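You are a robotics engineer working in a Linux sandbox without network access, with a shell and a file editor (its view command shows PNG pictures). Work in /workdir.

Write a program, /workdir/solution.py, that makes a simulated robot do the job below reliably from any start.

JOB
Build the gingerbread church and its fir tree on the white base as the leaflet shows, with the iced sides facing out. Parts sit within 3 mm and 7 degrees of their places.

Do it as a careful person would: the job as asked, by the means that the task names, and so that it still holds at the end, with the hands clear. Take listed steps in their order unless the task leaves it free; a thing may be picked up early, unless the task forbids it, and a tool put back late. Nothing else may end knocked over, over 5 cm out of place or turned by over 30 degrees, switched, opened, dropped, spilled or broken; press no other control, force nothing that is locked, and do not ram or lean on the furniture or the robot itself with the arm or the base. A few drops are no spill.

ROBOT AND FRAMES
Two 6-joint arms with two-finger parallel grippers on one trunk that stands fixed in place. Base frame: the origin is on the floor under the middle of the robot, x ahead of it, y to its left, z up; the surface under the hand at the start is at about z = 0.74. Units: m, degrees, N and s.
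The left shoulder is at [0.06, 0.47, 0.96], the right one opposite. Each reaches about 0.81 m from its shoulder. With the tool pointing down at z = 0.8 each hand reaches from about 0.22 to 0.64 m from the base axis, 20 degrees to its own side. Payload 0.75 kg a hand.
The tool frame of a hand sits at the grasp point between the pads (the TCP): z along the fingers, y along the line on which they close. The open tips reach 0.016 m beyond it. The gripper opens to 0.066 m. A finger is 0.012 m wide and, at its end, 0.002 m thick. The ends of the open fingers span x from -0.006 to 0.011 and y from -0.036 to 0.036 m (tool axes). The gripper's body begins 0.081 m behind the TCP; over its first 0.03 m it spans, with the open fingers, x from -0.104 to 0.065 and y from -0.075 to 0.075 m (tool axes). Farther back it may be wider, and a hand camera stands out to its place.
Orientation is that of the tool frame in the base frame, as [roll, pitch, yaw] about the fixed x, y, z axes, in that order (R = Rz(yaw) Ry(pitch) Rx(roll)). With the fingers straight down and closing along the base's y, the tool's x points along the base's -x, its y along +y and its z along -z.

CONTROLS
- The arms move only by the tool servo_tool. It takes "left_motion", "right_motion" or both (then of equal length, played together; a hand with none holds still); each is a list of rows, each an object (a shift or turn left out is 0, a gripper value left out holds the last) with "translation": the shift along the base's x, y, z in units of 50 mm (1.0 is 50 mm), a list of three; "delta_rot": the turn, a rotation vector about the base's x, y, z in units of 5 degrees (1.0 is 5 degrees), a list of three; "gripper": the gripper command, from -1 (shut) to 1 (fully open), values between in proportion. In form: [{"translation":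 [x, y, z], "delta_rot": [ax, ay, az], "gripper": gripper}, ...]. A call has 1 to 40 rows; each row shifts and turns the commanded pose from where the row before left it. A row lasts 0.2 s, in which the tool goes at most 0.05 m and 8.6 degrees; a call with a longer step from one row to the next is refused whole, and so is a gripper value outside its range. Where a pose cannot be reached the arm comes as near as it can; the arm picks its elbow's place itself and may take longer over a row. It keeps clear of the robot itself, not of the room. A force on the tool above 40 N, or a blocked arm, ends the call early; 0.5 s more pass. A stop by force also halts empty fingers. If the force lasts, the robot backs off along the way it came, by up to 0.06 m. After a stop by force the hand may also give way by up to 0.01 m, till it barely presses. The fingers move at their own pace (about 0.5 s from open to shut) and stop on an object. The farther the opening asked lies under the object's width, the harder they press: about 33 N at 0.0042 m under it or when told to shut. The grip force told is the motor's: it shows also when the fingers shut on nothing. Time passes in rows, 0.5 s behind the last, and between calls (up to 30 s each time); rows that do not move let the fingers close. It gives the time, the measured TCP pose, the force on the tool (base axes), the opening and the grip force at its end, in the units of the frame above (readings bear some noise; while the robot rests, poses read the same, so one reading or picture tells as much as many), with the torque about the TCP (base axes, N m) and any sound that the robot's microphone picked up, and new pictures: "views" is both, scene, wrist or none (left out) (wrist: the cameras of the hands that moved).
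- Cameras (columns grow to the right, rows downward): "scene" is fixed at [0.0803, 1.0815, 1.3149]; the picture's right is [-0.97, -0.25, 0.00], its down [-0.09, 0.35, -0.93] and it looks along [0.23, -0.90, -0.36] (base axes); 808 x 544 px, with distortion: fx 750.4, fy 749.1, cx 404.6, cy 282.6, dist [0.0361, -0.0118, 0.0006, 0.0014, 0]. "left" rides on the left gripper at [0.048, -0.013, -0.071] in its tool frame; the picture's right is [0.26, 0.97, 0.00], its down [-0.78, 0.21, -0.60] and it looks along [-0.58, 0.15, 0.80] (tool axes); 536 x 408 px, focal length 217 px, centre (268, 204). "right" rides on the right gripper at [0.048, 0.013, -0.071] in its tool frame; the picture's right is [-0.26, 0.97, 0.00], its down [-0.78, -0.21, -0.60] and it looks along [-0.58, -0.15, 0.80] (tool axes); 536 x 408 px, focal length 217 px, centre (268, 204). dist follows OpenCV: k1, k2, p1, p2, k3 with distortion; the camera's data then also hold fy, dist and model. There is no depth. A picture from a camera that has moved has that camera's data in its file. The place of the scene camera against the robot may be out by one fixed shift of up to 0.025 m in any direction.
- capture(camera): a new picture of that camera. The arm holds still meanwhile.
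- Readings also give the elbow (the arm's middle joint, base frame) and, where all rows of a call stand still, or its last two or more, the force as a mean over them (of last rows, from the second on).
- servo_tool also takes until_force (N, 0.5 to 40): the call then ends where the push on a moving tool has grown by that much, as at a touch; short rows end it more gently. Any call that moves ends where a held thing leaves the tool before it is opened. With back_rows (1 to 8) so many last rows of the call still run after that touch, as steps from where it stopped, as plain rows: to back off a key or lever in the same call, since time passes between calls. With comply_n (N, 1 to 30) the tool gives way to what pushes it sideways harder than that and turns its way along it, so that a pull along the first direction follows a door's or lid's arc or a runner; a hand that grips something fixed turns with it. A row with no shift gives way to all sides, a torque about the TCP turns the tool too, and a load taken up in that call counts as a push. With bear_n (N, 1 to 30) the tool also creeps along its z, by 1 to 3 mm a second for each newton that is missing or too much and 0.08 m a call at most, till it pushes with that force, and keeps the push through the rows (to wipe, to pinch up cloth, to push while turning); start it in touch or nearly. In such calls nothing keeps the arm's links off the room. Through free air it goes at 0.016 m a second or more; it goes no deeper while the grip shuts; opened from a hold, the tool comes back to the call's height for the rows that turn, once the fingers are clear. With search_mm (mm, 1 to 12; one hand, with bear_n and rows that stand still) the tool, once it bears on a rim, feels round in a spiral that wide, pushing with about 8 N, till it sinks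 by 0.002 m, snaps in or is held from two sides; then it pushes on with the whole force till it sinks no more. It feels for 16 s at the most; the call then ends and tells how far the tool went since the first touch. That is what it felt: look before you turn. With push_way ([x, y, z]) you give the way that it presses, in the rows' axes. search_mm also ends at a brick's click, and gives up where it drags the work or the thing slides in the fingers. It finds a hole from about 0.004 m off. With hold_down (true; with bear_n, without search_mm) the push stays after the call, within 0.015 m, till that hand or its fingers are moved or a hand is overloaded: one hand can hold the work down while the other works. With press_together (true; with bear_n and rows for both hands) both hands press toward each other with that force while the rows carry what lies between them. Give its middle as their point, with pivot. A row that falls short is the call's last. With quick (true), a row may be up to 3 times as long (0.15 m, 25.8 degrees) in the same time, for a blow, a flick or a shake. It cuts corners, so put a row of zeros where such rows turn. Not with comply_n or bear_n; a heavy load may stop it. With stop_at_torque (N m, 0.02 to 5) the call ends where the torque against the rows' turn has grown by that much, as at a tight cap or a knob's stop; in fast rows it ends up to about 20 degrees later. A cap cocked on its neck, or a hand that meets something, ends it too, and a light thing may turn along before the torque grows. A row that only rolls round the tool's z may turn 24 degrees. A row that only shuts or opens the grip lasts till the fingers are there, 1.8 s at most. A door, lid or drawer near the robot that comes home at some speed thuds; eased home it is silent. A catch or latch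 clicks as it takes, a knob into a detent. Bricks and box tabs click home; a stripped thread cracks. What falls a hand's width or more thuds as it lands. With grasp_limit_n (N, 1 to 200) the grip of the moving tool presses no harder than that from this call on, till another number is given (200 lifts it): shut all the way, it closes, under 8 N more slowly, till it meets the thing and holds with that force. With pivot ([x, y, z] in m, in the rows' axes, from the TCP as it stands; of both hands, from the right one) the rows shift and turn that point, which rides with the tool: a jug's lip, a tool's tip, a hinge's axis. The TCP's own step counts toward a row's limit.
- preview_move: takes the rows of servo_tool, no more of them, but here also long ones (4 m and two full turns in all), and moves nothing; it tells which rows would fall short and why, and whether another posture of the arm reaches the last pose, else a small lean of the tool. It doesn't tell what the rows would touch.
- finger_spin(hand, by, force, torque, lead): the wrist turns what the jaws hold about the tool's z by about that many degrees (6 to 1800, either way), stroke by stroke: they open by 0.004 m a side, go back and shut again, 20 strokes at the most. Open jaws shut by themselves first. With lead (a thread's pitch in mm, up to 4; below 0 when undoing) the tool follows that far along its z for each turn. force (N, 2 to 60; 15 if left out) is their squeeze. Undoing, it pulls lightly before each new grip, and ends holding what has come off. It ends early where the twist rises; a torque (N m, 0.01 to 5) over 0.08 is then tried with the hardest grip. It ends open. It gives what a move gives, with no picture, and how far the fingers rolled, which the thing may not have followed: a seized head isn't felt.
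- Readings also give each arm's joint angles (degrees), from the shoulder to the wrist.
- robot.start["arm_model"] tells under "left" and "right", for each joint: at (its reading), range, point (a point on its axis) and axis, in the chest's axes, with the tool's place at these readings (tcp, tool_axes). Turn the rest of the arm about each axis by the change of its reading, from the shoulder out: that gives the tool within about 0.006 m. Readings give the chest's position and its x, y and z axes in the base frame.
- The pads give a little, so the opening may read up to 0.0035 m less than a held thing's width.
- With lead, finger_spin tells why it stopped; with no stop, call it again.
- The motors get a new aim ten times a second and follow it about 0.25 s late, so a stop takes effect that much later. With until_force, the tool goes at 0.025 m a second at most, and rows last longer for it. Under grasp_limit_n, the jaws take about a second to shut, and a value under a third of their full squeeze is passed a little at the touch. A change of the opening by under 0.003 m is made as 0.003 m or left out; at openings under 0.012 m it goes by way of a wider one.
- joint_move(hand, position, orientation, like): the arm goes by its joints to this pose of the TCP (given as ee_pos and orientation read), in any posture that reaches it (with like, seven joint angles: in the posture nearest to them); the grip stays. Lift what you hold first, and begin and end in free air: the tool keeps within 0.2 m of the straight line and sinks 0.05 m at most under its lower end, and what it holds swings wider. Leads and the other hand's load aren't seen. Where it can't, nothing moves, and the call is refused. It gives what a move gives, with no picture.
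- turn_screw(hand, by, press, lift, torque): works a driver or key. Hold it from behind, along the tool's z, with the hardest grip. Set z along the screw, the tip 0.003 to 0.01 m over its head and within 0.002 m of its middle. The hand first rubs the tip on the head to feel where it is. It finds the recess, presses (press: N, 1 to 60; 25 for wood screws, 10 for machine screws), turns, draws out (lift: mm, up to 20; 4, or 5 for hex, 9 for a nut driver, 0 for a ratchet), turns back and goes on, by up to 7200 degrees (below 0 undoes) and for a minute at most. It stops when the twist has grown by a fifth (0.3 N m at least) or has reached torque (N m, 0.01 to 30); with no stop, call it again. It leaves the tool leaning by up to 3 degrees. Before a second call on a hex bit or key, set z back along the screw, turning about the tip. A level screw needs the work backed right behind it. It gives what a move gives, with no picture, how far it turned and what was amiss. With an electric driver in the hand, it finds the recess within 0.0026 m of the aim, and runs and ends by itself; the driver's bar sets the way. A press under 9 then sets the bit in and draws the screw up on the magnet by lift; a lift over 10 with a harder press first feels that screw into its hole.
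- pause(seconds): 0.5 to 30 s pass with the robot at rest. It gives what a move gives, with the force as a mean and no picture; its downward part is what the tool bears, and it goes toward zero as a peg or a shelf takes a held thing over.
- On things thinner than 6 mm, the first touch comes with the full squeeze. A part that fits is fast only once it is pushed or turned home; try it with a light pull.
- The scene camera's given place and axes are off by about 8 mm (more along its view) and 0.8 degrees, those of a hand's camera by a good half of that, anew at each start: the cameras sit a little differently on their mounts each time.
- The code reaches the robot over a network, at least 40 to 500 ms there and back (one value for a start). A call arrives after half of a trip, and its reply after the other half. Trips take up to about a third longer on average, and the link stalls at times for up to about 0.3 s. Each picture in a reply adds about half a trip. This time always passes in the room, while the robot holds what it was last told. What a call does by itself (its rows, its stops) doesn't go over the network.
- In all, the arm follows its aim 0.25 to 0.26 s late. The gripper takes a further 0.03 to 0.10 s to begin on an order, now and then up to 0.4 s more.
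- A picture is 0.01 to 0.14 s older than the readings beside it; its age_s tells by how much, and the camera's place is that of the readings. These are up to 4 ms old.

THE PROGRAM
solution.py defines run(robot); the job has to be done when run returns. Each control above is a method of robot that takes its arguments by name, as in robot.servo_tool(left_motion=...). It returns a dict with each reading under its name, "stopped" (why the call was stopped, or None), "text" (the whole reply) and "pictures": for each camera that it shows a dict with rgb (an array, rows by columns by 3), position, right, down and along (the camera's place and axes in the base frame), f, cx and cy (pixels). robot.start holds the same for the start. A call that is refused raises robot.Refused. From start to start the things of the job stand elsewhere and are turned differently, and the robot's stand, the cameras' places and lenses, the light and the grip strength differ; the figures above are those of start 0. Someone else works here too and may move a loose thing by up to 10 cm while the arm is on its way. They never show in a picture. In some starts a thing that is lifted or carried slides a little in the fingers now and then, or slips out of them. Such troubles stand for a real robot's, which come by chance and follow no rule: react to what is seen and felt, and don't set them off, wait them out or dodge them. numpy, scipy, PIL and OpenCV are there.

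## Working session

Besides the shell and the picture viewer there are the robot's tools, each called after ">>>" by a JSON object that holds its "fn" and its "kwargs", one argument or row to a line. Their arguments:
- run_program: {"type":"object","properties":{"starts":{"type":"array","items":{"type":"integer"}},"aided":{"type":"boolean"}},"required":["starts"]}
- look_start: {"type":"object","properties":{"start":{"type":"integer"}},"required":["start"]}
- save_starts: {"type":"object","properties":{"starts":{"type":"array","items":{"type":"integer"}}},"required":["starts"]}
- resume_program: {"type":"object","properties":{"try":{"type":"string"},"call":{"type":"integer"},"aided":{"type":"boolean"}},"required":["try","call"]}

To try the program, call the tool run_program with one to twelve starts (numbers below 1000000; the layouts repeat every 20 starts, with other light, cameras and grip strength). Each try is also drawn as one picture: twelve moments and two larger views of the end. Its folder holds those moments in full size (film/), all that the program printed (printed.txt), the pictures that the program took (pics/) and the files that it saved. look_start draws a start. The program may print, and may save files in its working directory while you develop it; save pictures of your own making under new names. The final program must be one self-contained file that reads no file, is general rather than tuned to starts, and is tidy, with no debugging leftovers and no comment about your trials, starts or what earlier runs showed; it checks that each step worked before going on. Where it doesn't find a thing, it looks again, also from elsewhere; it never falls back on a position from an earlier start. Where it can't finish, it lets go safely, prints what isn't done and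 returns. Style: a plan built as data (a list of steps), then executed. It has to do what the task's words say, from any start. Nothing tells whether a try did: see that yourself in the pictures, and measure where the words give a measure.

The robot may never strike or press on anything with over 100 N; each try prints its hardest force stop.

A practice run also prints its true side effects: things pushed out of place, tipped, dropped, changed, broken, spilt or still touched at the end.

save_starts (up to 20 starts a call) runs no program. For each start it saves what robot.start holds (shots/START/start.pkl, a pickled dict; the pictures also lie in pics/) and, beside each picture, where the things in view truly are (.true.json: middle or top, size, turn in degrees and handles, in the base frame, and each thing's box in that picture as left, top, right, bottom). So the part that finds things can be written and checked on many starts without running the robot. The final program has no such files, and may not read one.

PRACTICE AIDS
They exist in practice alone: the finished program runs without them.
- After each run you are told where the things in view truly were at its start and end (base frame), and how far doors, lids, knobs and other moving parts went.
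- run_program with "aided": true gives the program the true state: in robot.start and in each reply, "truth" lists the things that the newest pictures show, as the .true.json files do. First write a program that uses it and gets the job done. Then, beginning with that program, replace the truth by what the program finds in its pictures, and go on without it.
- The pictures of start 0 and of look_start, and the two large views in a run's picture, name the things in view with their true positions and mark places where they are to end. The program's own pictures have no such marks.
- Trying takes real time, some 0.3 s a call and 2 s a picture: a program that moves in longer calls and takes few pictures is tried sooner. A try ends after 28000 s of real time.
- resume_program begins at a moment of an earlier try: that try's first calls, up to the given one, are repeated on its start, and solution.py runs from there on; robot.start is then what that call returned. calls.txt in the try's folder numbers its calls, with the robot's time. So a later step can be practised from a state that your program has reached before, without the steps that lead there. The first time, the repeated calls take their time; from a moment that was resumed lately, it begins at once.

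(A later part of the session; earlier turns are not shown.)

View /workdir/start0/pics/000_scene.png

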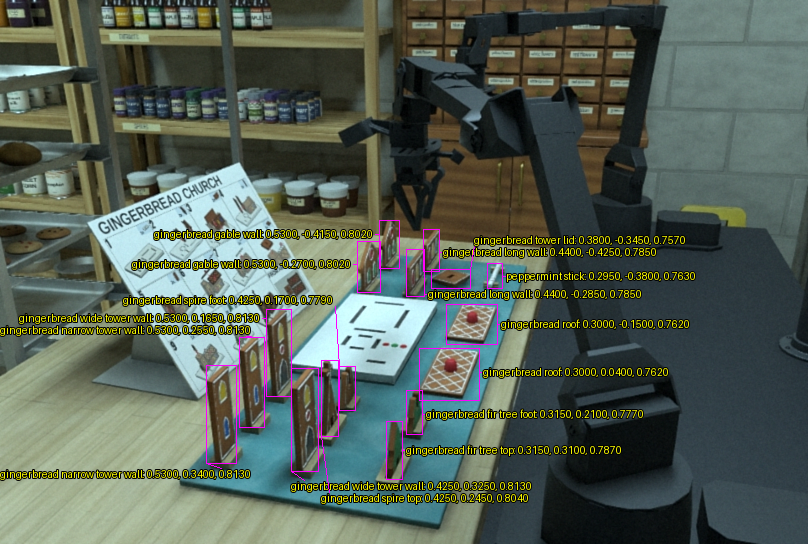

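```bash
cd /workdir && ls runs/006_start4 runs/004_start4 runs/004_start4/pics pics | head -150; cat dev/rect.py dev/t1.py; cat runs/006_start4/out.txt | head -150
```

```text
pics:

runs/004_start4:
calls.txt
film
film.png
log.pkl
pics
printed.txt
solution.py

runs/004_start4/pics:
000_left.json
000_left.png
000_right.json
000_right.png
000_scene.json
000_scene.png
004_left.json
004_left.png
006_left.json
006_left.png
010_left.json
010_left.png
013_left.json
013_left.png
015_left.json
015_left.png
017_left.json
017_left.png
020_left.json
020_left.png
023_left.json
023_left.png
026_left.json
026_left.png
029_left.json
029_left.png
030_left.json
030_left.png
032_left.json
032_left.png
033_left.json
033_left.png
035_left.json
035_left.png
037_left.json
037_left.png
039_left.json
039_left.png
040_left.json
040_left.png
043_right.json
043_right.png
045_right.json
045_right.png
046_right.json
046_right.png
048_right.json
048_right.png
049_right.json
049_right.png
051_right.json
051_right.png
052_right.json
052_right.png
055_right.json
055_right.png
057_right.json
057_right.png
058_right.json
058_right.png
061_right.json
061_right.png
064_right.json
064_right.png
066_right.json
066_right.png
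067_right.json
067_right.png
069_right.json
069_right.png
070_right.json
070_right.png
071_right.json
071_right.png
073_right.json
073_right.png
074_right.json
074_right.png

runs/006_start4:
calls.txt
film
film.png
log.pkl
out.txt
pics
printed.txt
solution.py
import sys; sys.path[:0]=['/workdir/src','/workdir/dev']
import numpy as np, cv2, pickle
from a_geom import *
def cam_of(c): return pose(np.array(c['position'])*1000,orthonormal([c['right'],c['down'],c['along']]))
def rect(c,cam,origin,ex,ey,xr,yr,res,cen=None):
    xs=np.arange(xr[0],xr[1],1/res);ys=np.arange(yr[1],yr[0],-1/res)
    P=np.array(origin)+xs[None,:,None]*np.array(ex)+ys[:,None,None]*np.array(ey)
    Q=apply(inv(cam),P); n=Q[...,:2]/np.maximum(Q[...,2:],1)
    if 'dist' in c:
        k1,k2,p1,p2,k3=c['dist'];x,y=n[...,0],n[...,1];r2=x*x+y*y;k=1+k1*r2+k2*r2*r2
        n=np.stack([x*k+2*p1*x*y+p2*(r2+2*x*x),y*k+p1*(r2+2*y*y)+2*p2*x*y],-1)
    uv=n*[c['f'],c.get('fy',c['f'])]+(np.array([c['cx'],c['cy']])-.5 if cen is None else cen)
    return cv2.remap(c['rgb'],uv.astype(np.float32),None,cv2.INTER_CUBIC)
def grid(im,xr,yr,res,step=10,lab=20):
    im=np.ascontiguousarray(np.clip(im,0,255).astype(np.uint8))
    for x in np.arange(np.ceil(xr[0]/step)*step,xr[1],step):
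        u=int(round((x-xr[0])*res))
        for y in np.arange(np.ceil(yr[0]/step)*step,yr[1],step):
            v=int(round((yr[1]-y)*res)); s=3 if x%lab==0 and y%lab==0 else 1
            cv2.line(im,(u-s,v),(u+s,v),(0,255,255));cv2.line(im,(u,v-s),(u,v+s),(0,255,255))
        if x%lab==0: cv2.putText(im,'%d'%x,(u-10,im.shape[0]-3),0,.4,(255,255,0))
    for y in np.arange(np.ceil(yr[0]/lab)*lab,yr[1],lab): cv2.putText(im,'%d'%y,(0,int((yr[1]-y)*res)+4),0,.4,(255,255,0))
    return im
from ba import *
import d_match,c_render,ba as BA
def lidof(s):
    t=[t for c in ['scene','right'] for t in json.load(open(f'/workdir/shots/{s}/pics/000_{c}.true.json'))['things'] if 'lid' in t['name']][0]
    return tuple(np.array(t['centre'][:2])*1000-OFF[s][:2])+(t['yaw'],)
def undist(c):
    K=np.array([[c['f'],0,c['cx']-.5],[0,c['fy'],c['cy']-.5],[0,0,1]]);N=K.copy();N[1,1]=c['f']
    return cv2.undistort(c['rgb'],K,c['dist'],None,N),Lens(c['f'],c['cx']-.5,c['cy']-.5,808,544)
if __name__=='__main__':
  W=[]
  for s in range(20):
    d=pickle.load(open(f'/workdir/shots/{s}/start.pkl','rb')); lid=lidof(s); B=list(kit(P,lid).values()); out=[]
    for h in ['scene','left','right']:
        c=dict(d['pictures'][h]); lens=LENS
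        if h=='scene': c['rgb'],lens=undist(c)
        c0=shifted(cam_of(c),-OFF[s]); cam,m=locate(c['rgb'],c0,B,lens); cam,m=locate(c['rgb'],cam,B,lens); e=gap(cam,c0)
        out.append('%s %s %s q %.2f base %.2f'%(h[0],np.round(e[:3]),np.round(e[3:]/DEG,1),(m.w>.3).mean(),(m.w[m.body==2]>.3).mean()))
        W.append(dict(c=c,cam=cam,i=0,run='shots',start=s,hand=h,q=(m.w>.3).mean(),lid=lid,lens=lens))
    print(s,' | '.join(out))
  pickle.dump(W,open('W.pkl','wb'))
1 a [-0.9 -0.7  4.3 -0.2 -0.3 -0.0] [-0.1 -0.6  0.2 -0.0  0.0 -0.1] [-0.2 -0.2  3.1] 2.2
every row is in reach
left hand would fall short: row 1 (row 1: joint 2 at its end (1 is at the shoulder); short by 0.192 m and 0.0 degrees; no clear posture reaches the last pose from here)
2 updown [-0.4 -1.0  4.5 -0.2 -0.3 -0.0] [-0.1 -0.5  0.0 -0.0  0.1 -0.1] [ 1.1 -1.4  3.8] 3.7
3 updown [-1.3 -0.4  2.4 -0.3 -0.3 -0.0] [-0.1 -0.6  0.5 -0.1 -0.4 -0.0] [ 2.4 -2.4  2.4] 5.0
4 updown [-1.6  0.1  2.5 -0.3 -0.3 -0.0] [-0.1 -0.7  0.7 -0.1 -0.5  0.1] [ 2.1 -0.7  2.8] 6.2
5 far [ 1.4 -0.2 -1.6  0.1  0.2 -0.0] [ 0.2  0.5 -0.4 -0.1  0.1  0.3] [ 7.1 -5.3 -2.9] 10.1
6 back [-3.8  0.9  2.7 -0.1  0.0 -0.0] [-0.1 -0.9  1.1 -0.1 -0.3 -0.0] [-5.7  3.9  1.2] 12.3
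7 far [ 0.2  0.7 -1.4  0.1  0.2 -0.0] [ 0.2  0.3 -0.1 -0.1  0.1  0.3] [ 7.6 -5.2 -2.8] 16.2
8 back [-4.0  0.3  2.9 -0.2 -0.1 -0.0] [-0.2 -0.9  1.1 -0.1 -0.4 -0.1] [-4.3  1.9  2.0] 18.4
9 far [-0.6  0.3 -0.5  0.1  0.2 -0.0] [ 0.1  0.2 -0.1 -0.1  0.2  0.2] [ 8.2 -4.8 -2.2] 22.3
10 back [-4.4  0.4  2.7 -0.2 -0.1 -0.0] [-0.2 -1.0  1.2 -0.2 -0.5 -0.1] [-3.6  2.2  1.3] 24.5
11 far [-2.2  0.6 -0.7  0.1  0.3 -0.0] [-0.0 -0.1  0.2 -0.2  0.1  0.1] [ 6.8 -6.0 -3.1] 28.4
12 back [-5.1  1.2  3.7 -0.1  0.1  0.0] [-0.2 -1.2  1.4 -0.2 -0.3 -0.0] [-6.0  4.5  2.2] 30.6
13 rot [-4.3  0.0  3.7  0.4 -0.5 -0.6] [-0.6 -1.0  1.3  0.5 -0.3 -0.1] [-9.8  7.4 -1.3] 33.3
14 back [-2.4  0.3  4.8 -0.5 -0.3  0.3] [-0.1 -1.1  1.0 -0.2 -0.5 -0.2] [ 1.4 -0.1  2.6] 36.2
15 rot [-4.4 -0.6  2.9  0.5 -0.1 -1.0] [-0.7 -0.6  0.8  0.6  0.1  0.2] [-10.7   8.0  -1.1] 38.9
16 back [-2.0  1.5  5.8 -0.2 -0.3  0.5] [-0.0 -1.1  0.8 -0.0 -0.2 -0.5] [ 0.9 -1.1  3.0] 41.8
17 rot [-3.8 -0.2  1.4  0.4 -0.4 -0.9] [-0.6 -0.7  1.1  0.6 -0.3  0.2] [-7.3  5.4 -1.8] 44.4
18 back [-1.4  1.1  4.2 -0.2 -0.4  0.2] [-0.0 -0.9  0.8 -0.0 -0.4 -0.2] [ 2.0 -0.6  2.8] 47.2
19 rot [-3.7 -1.5  2.0  0.5 -0.3 -0.7] [-0.7 -0.5  0.6  0.5 -0.1 -0.1] [-9.1  6.4 -1.4] 49.9
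20 back [-2.2  1.9  4.1 -0.3 -0.4  0.2] [-0.0 -1.2  1.3 -0.0 -0.7 -0.1] [ 0.8 -0.2  3.7] 52.7
21 pre0 [-3.4  1.3  2.2 -0.1 -0.2  0.1] [-0.1 -1.0  1.3 -0.0 -0.6 -0.2] [-5.6  3.5  1.9] 54.4
22 j0 [-3.7  0.9  2.2 -0.1 -0.2  0.0] [-0.2 -0.9  1.3 -0.0 -0.6 -0.2] [-5.0  3.7  1.7] 55.3
23 j0 [-3.9  0.6  2.0 -0.1 -0.2 -0.0] [-0.2 -0.9  1.3  0.0 -0.6 -0.2] [-5.3  4.1  0.7] 56.2
24 j0 [-4.2  0.2  2.0 -0.1 -0.2 -0.1] [-0.3 -0.9  1.3 -0.0 -0.6 -0.2] [-6.8  5.4  2.0] 57.1
25 j0 [-3.9  0.6  1.9 -0.1 -0.1 -0.0] [-0.2 -0.9  1.2  0.0 -0.6 -0.2] [-4.4  4.8  2.1] 58.1
26 j0 [-3.7  0.9  1.8 -0.1 -0.1  0.0] [-0.2 -0.9  1.2 -0.0 -0.6 -0.2] [-5.0  3.7  1.2] 59.0
27 j0 [-3.8  1.5  1.3  0.0 -0.1  0.1] [-0.1 -0.8  1.2  0.0 -0.5 -0.2] [-5.7  5.3  0.6] 59.9
28 j0 [-3.5  1.9  1.3  0.0 -0.1  0.1] [-0.1 -0.8  1.2  0.0 -0.5 -0.2] [-4.1  3.1  0.6] 60.8
29 j0 [-3.5  1.9  1.2 -0.0  0.0  0.3] [-0.1 -0.8  1.2  0.0 -0.5 -0.3] [-1.8  1.8  1.2] 61.7
30 j0 [-3.3  2.1  1.3 -0.0  0.0  0.3] [-0.1 -0.8  1.2  0.0 -0.5 -0.3] [-2.7  2.2  1.1] 62.6
31 j0 [-2.9  1.8  1.0 -0.0 -0.1  0.2] [-0.1 -0.8  1.2  0.0 -0.6 -0.2] [ 2.9 -1.5  1.8] 63.5
32 j0 [-3.6  0.8  1.2 -0.0 -0.1  0.1] [-0.2 -0.8  1.2  0.0 -0.6 -0.2] [ 1.7 -1.7  1.8] 64.5
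33 j0 [-3.6  1.1  1.0 -0.0 -0.1  0.1] [-0.1 -0.8  1.2  0.0 -0.6 -0.2] [ 2.0 -2.2  1.2] 65.4
34 j0 [-3.4  1.5  0.9 -0.0 -0.1  0.1] [-0.1 -0.7  1.2 -0.0 -0.6 -0.2] [ 1.8 -1.3  2.9] 66.3
35 j0 [-3.3  1.7  0.8 -0.0 -0.1  0.2] [-0.1 -0.7  1.2  0.0 -0.7 -0.2] [-0.5 -0.6  1.7] 67.2
36 j0 [-3.4  1.9  0.4 -0.0 -0.1  0.2] [-0.1 -0.7  1.3  0.0 -0.7 -0.2] [ 0.0 -0.5  1.6] 68.1
37 pre1 [-4.8 -0.8  2.1 -0.2 -0.2 -0.1] [-0.3 -0.9  1.3 -0.1 -0.7 -0.1] [-6.1  2.9  1.3] 69.8
38 j1 [-4.2 -1.2  3.7 -0.4 -0.4 -0.1] [-0.3 -1.1  1.3 -0.1 -0.8 -0.1] [-0.2  0.4  2.1] 70.8
39 j1 [-3.9 -1.0  3.6 -0.5 -0.4 -0.2] [-0.3 -1.2  1.4 -0.2 -0.9  0.1] [-2.0  1.1  2.0] 71.7
40 j1 [-3.8 -0.8  4.5 -0.6 -0.5 -0.2] [-0.2 -1.3  1.5 -0.2 -1.0  0.1] [ 0.9 -0.9  3.0] 72.6
41 j1 [-4.3 -0.5  2.5 -0.4 -0.3 -0.2] [-0.2 -1.1  1.5 -0.2 -1.0  0.1] [-3.8  1.9  1.9] 73.5
42 j1 [-5.2  0.5  0.9 -0.1  0.0 -0.2] [-0.2 -0.9  1.5 -0.2 -0.7  0.1] [-8.1  5.3  1.2] 74.4
43 j1 [-5.7  0.8 -0.5  0.1  0.4 -0.2] [-0.2 -0.7  1.3 -0.2 -0.4  0.1] [-7.4  5.7  0.7] 75.3
44 j1 [-6.0  0.7 -2.3  0.0  0.5 -0.3] [-0.2 -0.5  1.3 -0.3 -0.4  0.2] [-0.5  0.7  1.2] 76.2
45 j1 [-5.6  0.8 -3.7  0.2  0.4  0.2] [-0.2 -0.3  1.3 -0.2 -0.6 -0.3] [ 2.9 -2.0 -1.4] 77.2
46 j1 [-6.0  1.3 -5.4  0.4  0.6  0.2] [-0.2 -0.1  1.3 -0.1 -0.6 -0.3] [-2.1  1.0 -3.0] 78.1
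47 j1 [-5.4  1.1 -6.6  0.4  0.6  0.2] [-0.2  0.1  1.1 -0.1 -0.6 -0.3] [ 6.2 -4.5 -0.8] 79.0
48 j1 [-5.7  1.3 -8.9  0.4  0.7  0.2] [-0.2  0.3  1.3 -0.1 -0.8 -0.3] [ 4.7 -4.1 -3.6] 79.9
49 j1 [ -7.1   2.2 -10.5   0.7   1.1   0.2] [-0.2  0.5  1.3 -0.1 -0.5 -0.3] [ 1.0 -0.2 -3.5] 80.8
50 j1 [ -7.1   1.9 -11.8   0.6   1.1   0.2] [-0.2  0.7  1.2 -0.2 -0.6 -0.3] [ 9.2 -7.5 -2.9] 81.8
51 j1 [ -7.0   1.9 -12.5   0.7   1.2   0.2] [-0.2  0.7  1.3 -0.2 -0.6 -0.3] [ 6.7 -4.7 -4.0] 82.7
52 j1 [ -8.1   2.2 -13.5   0.8   1.4   0.2] [-0.2  0.8  1.3 -0.3 -0.5 -0.3] [ 6.8 -5.7 -4.0] 83.6
53 pre2 [-3.9 -0.7  3.0 -0.5 -0.2  0.2] [-0.2 -1.0  1.3 -0.3 -0.8 -0.2] [ 2.4 -1.2  2.7] 84.9
54 j2 [-4.6 -0.1  1.5 -0.4 -0.2  0.2] [-0.2 -1.0  1.6 -0.3 -1.0 -0.2] [ 1.2 -0.6  2.0] 85.8
55 j2 [-3.9 -0.0  1.9 -0.3 -0.3  0.1] [-0.2 -1.0  1.5 -0.1 -1.0 -0.2] [-3.7  2.5  0.6] 86.7
56 j2 [-4.3  0.1  2.4 -0.3 -0.2  0.1] [-0.2 -1.0  1.4 -0.2 -0.7 -0.2] [-6.1  3.8  0.9] 87.6
57 j2 [-4.9  0.6  1.6 -0.1  0.0  0.1] [-0.2 -1.0  1.5 -0.2 -0.6 -0.2] [-6.3  4.2  1.4] 88.5
58 j2 [-5.5  1.0  1.0 -0.1  0.1  0.1] [-0.2 -0.9  1.5 -0.2 -0.6 -0.2] [-2.1  2.4  1.1] 89.5
59 j2 [-5.4  0.9  0.6 -0.1  0.1  0.1] [-0.2 -0.9  1.5 -0.2 -0.6 -0.2] [-8.7  5.9  0.3] 90.4
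60 j2 [-5.2  0.5  0.8 -0.0  0.2  0.1] [-0.2 -0.8  1.3 -0.2 -0.4 -0.2] [-7.9  5.9  1.1] 91.3
61 j2 [-5.1  0.6  1.1 -0.1  0.2  0.1] [-0.2 -0.8  1.2 -0.2 -0.4 -0.2] [-7.6  5.3  1.2] 92.2
62 j2 [-5.6  0.9  0.6  0.0  0.3  0.1] [-0.2 -0.8  1.3 -0.2 -0.4 -0.2] [-2.6  1.9  2.0] 93.1
63 j2 [-5.8  1.2  0.2  0.1  0.3  0.1] [-0.2 -0.8  1.4 -0.2 -0.4 -0.2] [-7.8  5.4  1.2] 94.0
64 j2 [-5.4  0.2 -0.1 -0.1  0.2  0.1] [-0.2 -0.7  1.4 -0.3 -0.7 -0.1] [-1.3  0.8  1.2] 94.9
65 j2 [-6.0  0.7 -0.7 -0.1  0.3  0.1] [-0.2 -0.7  1.6 -0.3 -0.7 -0.1] [-6.6  4.8  0.1] 95.9
66 j2 [-5.8  0.8  0.0  0.0  0.4  0.1] [-0.2 -0.7  1.4 -0.3 -0.4 -0.1] [-7.8  5.8  0.6] 96.8
67 j2 [-5.4  0.5  1.0 -0.0  0.4  0.1] [-0.2 -0.7  1.2 -0.3 -0.2 -0.1] [-8.0  6.2  0.4] 97.7
68 pre3 [-5.1 -0.7  0.5 -0.4  0.2  0.1] [-0.2 -0.7  1.2 -0.5 -0.7 -0.0] [ 1.1 -1.1  0.9] 99.0
69 j3 [-4.3  0.5  0.3 -0.0  0.0  0.1] [-0.2 -0.7  1.2 -0.1 -0.6 -0.2] [ 1.2 -0.2  1.1] 100.0
70 j3 [-4.8  0.1 -0.0 -0.2  0.1  0.2] [-0.2 -0.7  1.3 -0.3 -0.7 -0.2] [ 1.4 -1.6  1.8] 101.0
71 j3 [-5.3 -0.4 -0.1 -0.3  0.2  0.2] [-0.2 -0.7  1.3 -0.5 -0.7 -0.2] [ 0.3 -2.3  0.8] 101.9
72 j3 [-4.9  0.2 -0.1 -0.2  0.1  0.2] [-0.2 -0.7  1.3 -0.3 -0.7 -0.2] [ 1.0 -0.5  1.3] 102.8
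73 j3 [-4.7  1.0 -0.7 -0.0  0.0  0.1] [-0.2 -0.7  1.3 -0.1 -0.7 -0.2] [ 4.4 -3.3  1.2] 103.7
74 j3 [-4.4  1.5 -0.8  0.1 -0.1  0.0] [-0.2 -0.7  1.4  0.1 -0.7 -0.2] [ 0.2  0.1  0.4] 104.7
75 j3 [-4.0  2.0 -0.8  0.2 -0.2 -0.1] [-0.2 -0.7  1.4  0.3 -0.7 -0.2] [ 3.2 -2.7  1.0] 105.6
76 j3 [-4.7  0.8 -0.8 -0.1 -0.0 -0.1] [-0.2 -0.7  1.4 -0.1 -0.8 -0.1] [ 2.9 -1.7  1.3] 106.5
77 j3 [-4.4  1.3 -0.9  0.0 -0.1 -0.1] [-0.2 -0.7  1.4  0.1 -0.9 -0.1] [ 1.9 -1.7  0.4] 107.5
78 j3 [-5.2  1.2 -0.7  0.1  0.1 -0.1] [-0.2 -0.7  1.4 -0.1 -0.7 -0.1] [-2.8  1.9 -0.1] 108.4
79 j3 [-4.8  1.8 -0.7  0.2  0.0 -0.2] [-0.2 -0.7  1.4  0.1 -0.7 -0.1] [-1.8  1.7 -0.4] 109.4
80 j3 [-5.3  0.4 -0.7 -0.1  0.1 -0.2] [-0.2 -0.7  1.4 -0.3 -0.7  0.1] [ 1.7 -1.6  1.5] 110.3
81 j3 [-4.9  0.9 -0.8  0.0  0.0 -0.3] [-0.2 -0.7  1.4 -0.1 -0.7  0.1] [-0.5  0.9  1.1] 111.2
82 pre4 [-4.8  0.8 -1.1 -0.1  0.1  0.0] [-0.2 -0.7  1.4 -0.1 -0.8 -0.1] [-1.9  1.5 -0.2] 112.5
83 j4 [-4.5  0.6 -1.2 -0.2  0.0  0.0] [-0.2 -0.7  1.4 -0.2 -0.9 -0.1] [ 0.0  0.3  0.5] 113.4
84 j4 [-4.3  0.5 -1.2 -0.2 -0.1  0.0] [-0.2 -0.7  1.4 -0.2 -1.0 -0.1] [ 4.4 -4.1  0.0] 114.3
85 j4 [-4.3  0.4 -1.4 -0.2 -0.1  0.0] [-0.2 -0.7  1.5 -0.2 -1.1 -0.1] [ 5.1 -3.7 -0.3] 115.3
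86 j4 [-4.7  0.7 -1.6 -0.1  0.0  0.0] [-0.2 -0.7  1.5 -0.2 -1.0 -0.1] [ 2.3 -2.4 -0.4] 116.2
87 j4 [-5.2  0.6 -1.4 -0.1  0.1  0.0] [-0.2 -0.7  1.5 -0.2 -0.9 -0.1] [-3.4  2.2  0.1] 117.1
88 j4 [-5.5  0.8 -1.4 -0.0  0.2  0.0] [-0.2 -0.7  1.5 -0.2 -0.8 -0.1] [-2.7  2.5 -0.7] 118.0
89 j4 [-5.8  1.0 -1.3  0.1  0.3 -0.0] [-0.2 -0.7  1.5 -0.2 -0.6 -0.1] [-3.0  2.0 -0.7] 118.9
90 j4 [-6.2  1.3 -1.2  0.2  0.5 -0.0] [-0.2 -0.7  1.5 -0.2 -0.4 -0.1] [-7.3  4.6 -0.5] 119.8
91 j4 [-6.0  0.9 -1.0 -0.0  0.3  0.1] [-0.2 -0.7  1.4 -0.2 -0.6 -0.1] [ 1.7 -0.6  0.9] 120.7
92 j4 [-6.3  1.1 -1.1  0.0  0.4  0.1] [-0.2 -0.7  1.4 -0.2 -0.5 -0.1] [-5.3  3.6 -0.3] 121.6
93 j4 [-6.5  1.3 -1.0  0.1  0.5  0.1] [-0.2 -0.6  1.4 -0.2 -0.4 -0.1] [-4.2  3.2  0.9] 122.5
94 j4 [-4.8  0.8 -1.0 -0.0 -0.0 -0.0] [-0.2 -0.6  1.4 -0.1 -0.8 -0.2] [ 3.3 -2.9  0.7] 123.4
95 j4 [-5.1  1.1 -1.1  0.0  0.2 -0.0] [-0.2 -0.6  1.4 -0.1 -0.7 -0.2] [ 3.2 -2.1  1.0] 124.4
96 pre5 [-5.6  1.1 -1.3  0.1  0.3  0.1] [-0.2 -0.6  1.4 -0.1 -0.6 -0.2] [-3.2  3.5  0.4] 125.7
97 j5 [-5.6  1.0 -1.3  0.1  0.3  0.3] [-0.2 -0.6  1.4 -0.1 -0.6 -0.4] [-2.6  2.9 -0.1] 126.6
98 j5 [-5.5  1.0 -1.3  0.1  0.3  0.5] [-0.2 -0.6  1.4 -0.1 -0.6 -0.6] [-3.5  0.8  0.0] 127.5
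99 j5 [-5.1  0.1 -1.2 -0.1  0.1  0.2] [-0.2 -0.6  1.4 -0.2 -0.9 -0.3] [ 1.7 -1.1  0.5] 128.4
100 j5 [-5.1  0.1 -1.2 -0.1  0.1  0.0] [-0.2 -0.6  1.4 -0.2 -0.9 -0.1] [ 1.5 -1.4  0.3] 129.4
101 j5 [-5.2  0.2 -1.3 -0.1  0.1 -0.2] [-0.2 -0.6  1.4 -0.2 -0.9  0.1] [ 1.7 -1.6  0.9] 130.3
102 j5 [-5.2  0.2 -1.4 -0.1  0.1 -0.1] [-0.2 -0.6  1.4 -0.2 -0.9 -0.0] [ 1.7 -1.5  0.1] 131.2
103 j5 [-5.3  0.3 -1.4 -0.1  0.1 -0.3] [-0.2 -0.6  1.4 -0.2 -0.9  0.2] [ 2.1 -1.7  0.6] 132.1
104 j5 [-5.3  0.3 -1.5 -0.1  0.1 -0.1] [-0.2 -0.6  1.5 -0.2 -0.9  0.1] [ 1.7 -1.5  0.0] 133.0
105 j5 [-5.4  0.4 -1.6 -0.1  0.1 -0.3] [-0.2 -0.6  1.5 -0.2 -0.9  0.3] [ 0.9 -1.5  0.8] 134.0
106 j5 [-5.6  0.6 -1.6 -0.0  0.2 -0.2] [-0.2 -0.6  1.5 -0.2 -0.8  0.1] [-3.8  3.2 -0.3] 134.9
107 j5 [-5.6  0.6 -1.6 -0.0  0.2 -0.4] [-0.2 -0.6  1.5 -0.2 -0.8  0.3] [-1.3  1.3 -1.2] 135.8
108 a [-3.7 -0.5  4.8 -0.3 -0.2  0.3] [-0.2 -1.1  1.1 -0.2 -0.2 -0.4] [ 0.5 -0.4  2.7] 136.9
109 press [-4.2 -0.4  4.8 -0.4 -0.2  0.2] [-0.2 -1.2  1.4 -0.2 -0.5 -0.3] [ 1.3  0.2  2.2] 138.0
110 press [-4.1 -0.1  4.9 -0.3 -0.2  0.2] [-0.2 -1.2  1.3 -0.2 -0.4 -0.3] [ 1.2 -0.8  2.8] 139.1
111 press [-4.2 -0.3  4.8 -0.3 -0.2  0.2] [-0.2 -1.2  1.3 -0.2 -0.5 -0.3] [ 0.1 -1.1  3.6] 140.2
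112 press [-4.2 -0.2  5.0 -0.3 -0.2  0.2] [-0.2 -1.2  1.4 -0.2 -0.5 -0.3] [ 1.0 -1.0  2.8] 141.4
113 press [-4.2  0.1  7.2 -0.4 -0.2  0.3] [-0.2 -1.6  1.4 -0.2 -0.3 -0.3] [-0.9  1.1 10.2] 142.5
114 press [-3.9  0.0 13.1 -0.4 -0.3  0.3] [-0.2 -2.2  1.4 -0.2  0.3 -0.3] [-4.8  3.2 18.3] 143.6
115 press [-3.6 -0.2 19.2 -0.5 -0.4  0.3] [-0.2 -2.8  1.3 -0.2  0.8 -0.3] [-10.0   6.8  26.0] 144.7
116 press [-2.5 -1.0 24.9 -0.7 -0.7  0.3] [-0.2 -3.4  1.3 -0.2  1.1 -0.3] [-15.5  13.1  33.3] 145.8
117 press [-0.8 -3.1 31.7 -1.1 -1.0  0.2] [-0.2 -4.0  1.1 -0.4  1.5 -0.1] [ 1.1 -1.2  1.1] 146.9
118 press [ 3.5 -6.3 37.7 -1.4 -1.7 -0.0] [-0.3 -4.2  0.1 -0.1  2.0 -0.1] [-3.7  3.2  1.0] 148.3
119 side [  1.7 -10.0  37.6  -1.6  -1.7  -0.1] [-0.7 -4.2  0.0 -0.3  1.8 -0.4] [-1.0  0.3  4.9] 149.7
120 side [ -1.1 -13.0  37.6  -1.5  -1.7  -0.1] [-1.1 -4.2  0.1 -0.3  1.9 -0.7] [-3.5  3.1  2.0] 151.0
121 side [ -3.3 -16.4  37.8  -1.8  -1.6  -0.5] [-1.5 -4.2  0.2 -0.6  1.6 -0.6] [-2.1  2.4  2.7] 152.4
122 side [ -3.1 -20.6  37.6  -2.1  -2.0  -1.0] [-1.8 -4.0 -0.2 -0.7  1.4 -0.4] [ 9.1 -6.7  1.8] 153.8
123 a [ -3.7   3.3 -12.2   0.8   1.1   0.3] [ 0.1  1.1  0.4 -0.0 -0.2 -0.2] [ 1.8 -1.0 -5.4] 155.1
124 until [ 3.9 -3.0 33.8 -0.9 -1.1  0.1] [-0.0 -3.6 -0.2 -0.1  2.5  0.1] [-3.3  2.9  0.1] 158.4
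time: 158.4
left_ee_pos: [0.4739, 0.157, 0.7838]
left_orientation: [-179.1, 1.1, -179.9]
left_wrist_force: [-3.3, 2.9, 0.1]
left_ft_torque: [-0.12, -0.13, 0.02]
left_grip_width: 0.0
left_grip_force: 0.0
left_joint angles: [37.1, 44.6, 0.0, 75.0, 0.1, 59.0, 37.0]
left_elbow: [0.262, 0.317, 1.132]
right_ee_pos: [0.4045, -0.234, 1.0269]
right_orientation: [-179.3, -0.7, -179.8]
right_wrist_force: [0.5, -0.8, -0.2]
right_ft_torque: [0.0, -0.02, 0.01]
right_grip_width: 0.0661
right_grip_force: 0.0
right_joint angles: [34.5, 12.2, 0.0, 80.5, -0.1, 88.3, 34.3]
right_elbow: [0.1599, -0.4009, 1.241]
left joints allow a turn about the tool's z of: [210.0, -130.0]
chest position: [-0.0001, -0.0001, 0.96]
chest axes: [[1.0, 0.0, 0.0], [0.0, 1.0, 0.0], [0.0, 0.0, 1.0]]
stops so far: 6, the hardest at 43 N
stopped in row 2 (left hand): the force on the tool changed by as much as was asked; the commanded pose now lies on the row's line, as far along as the tool got
125 after [ 0.0  0.0  0.0  0.0  0.0  0.0] [-0.0  0.1 -0.2 -0.0  0.0  0.1] [-3.6  2.1 -0.1] 159.4
126 a [ 2.4 -2.0  6.3 -0.6 -0.7 -0.0] [-0.0 -0.5 -0.4 -0.1 -0.1  0.1] [ 1.9 -1.4  2.7] 161.0
```

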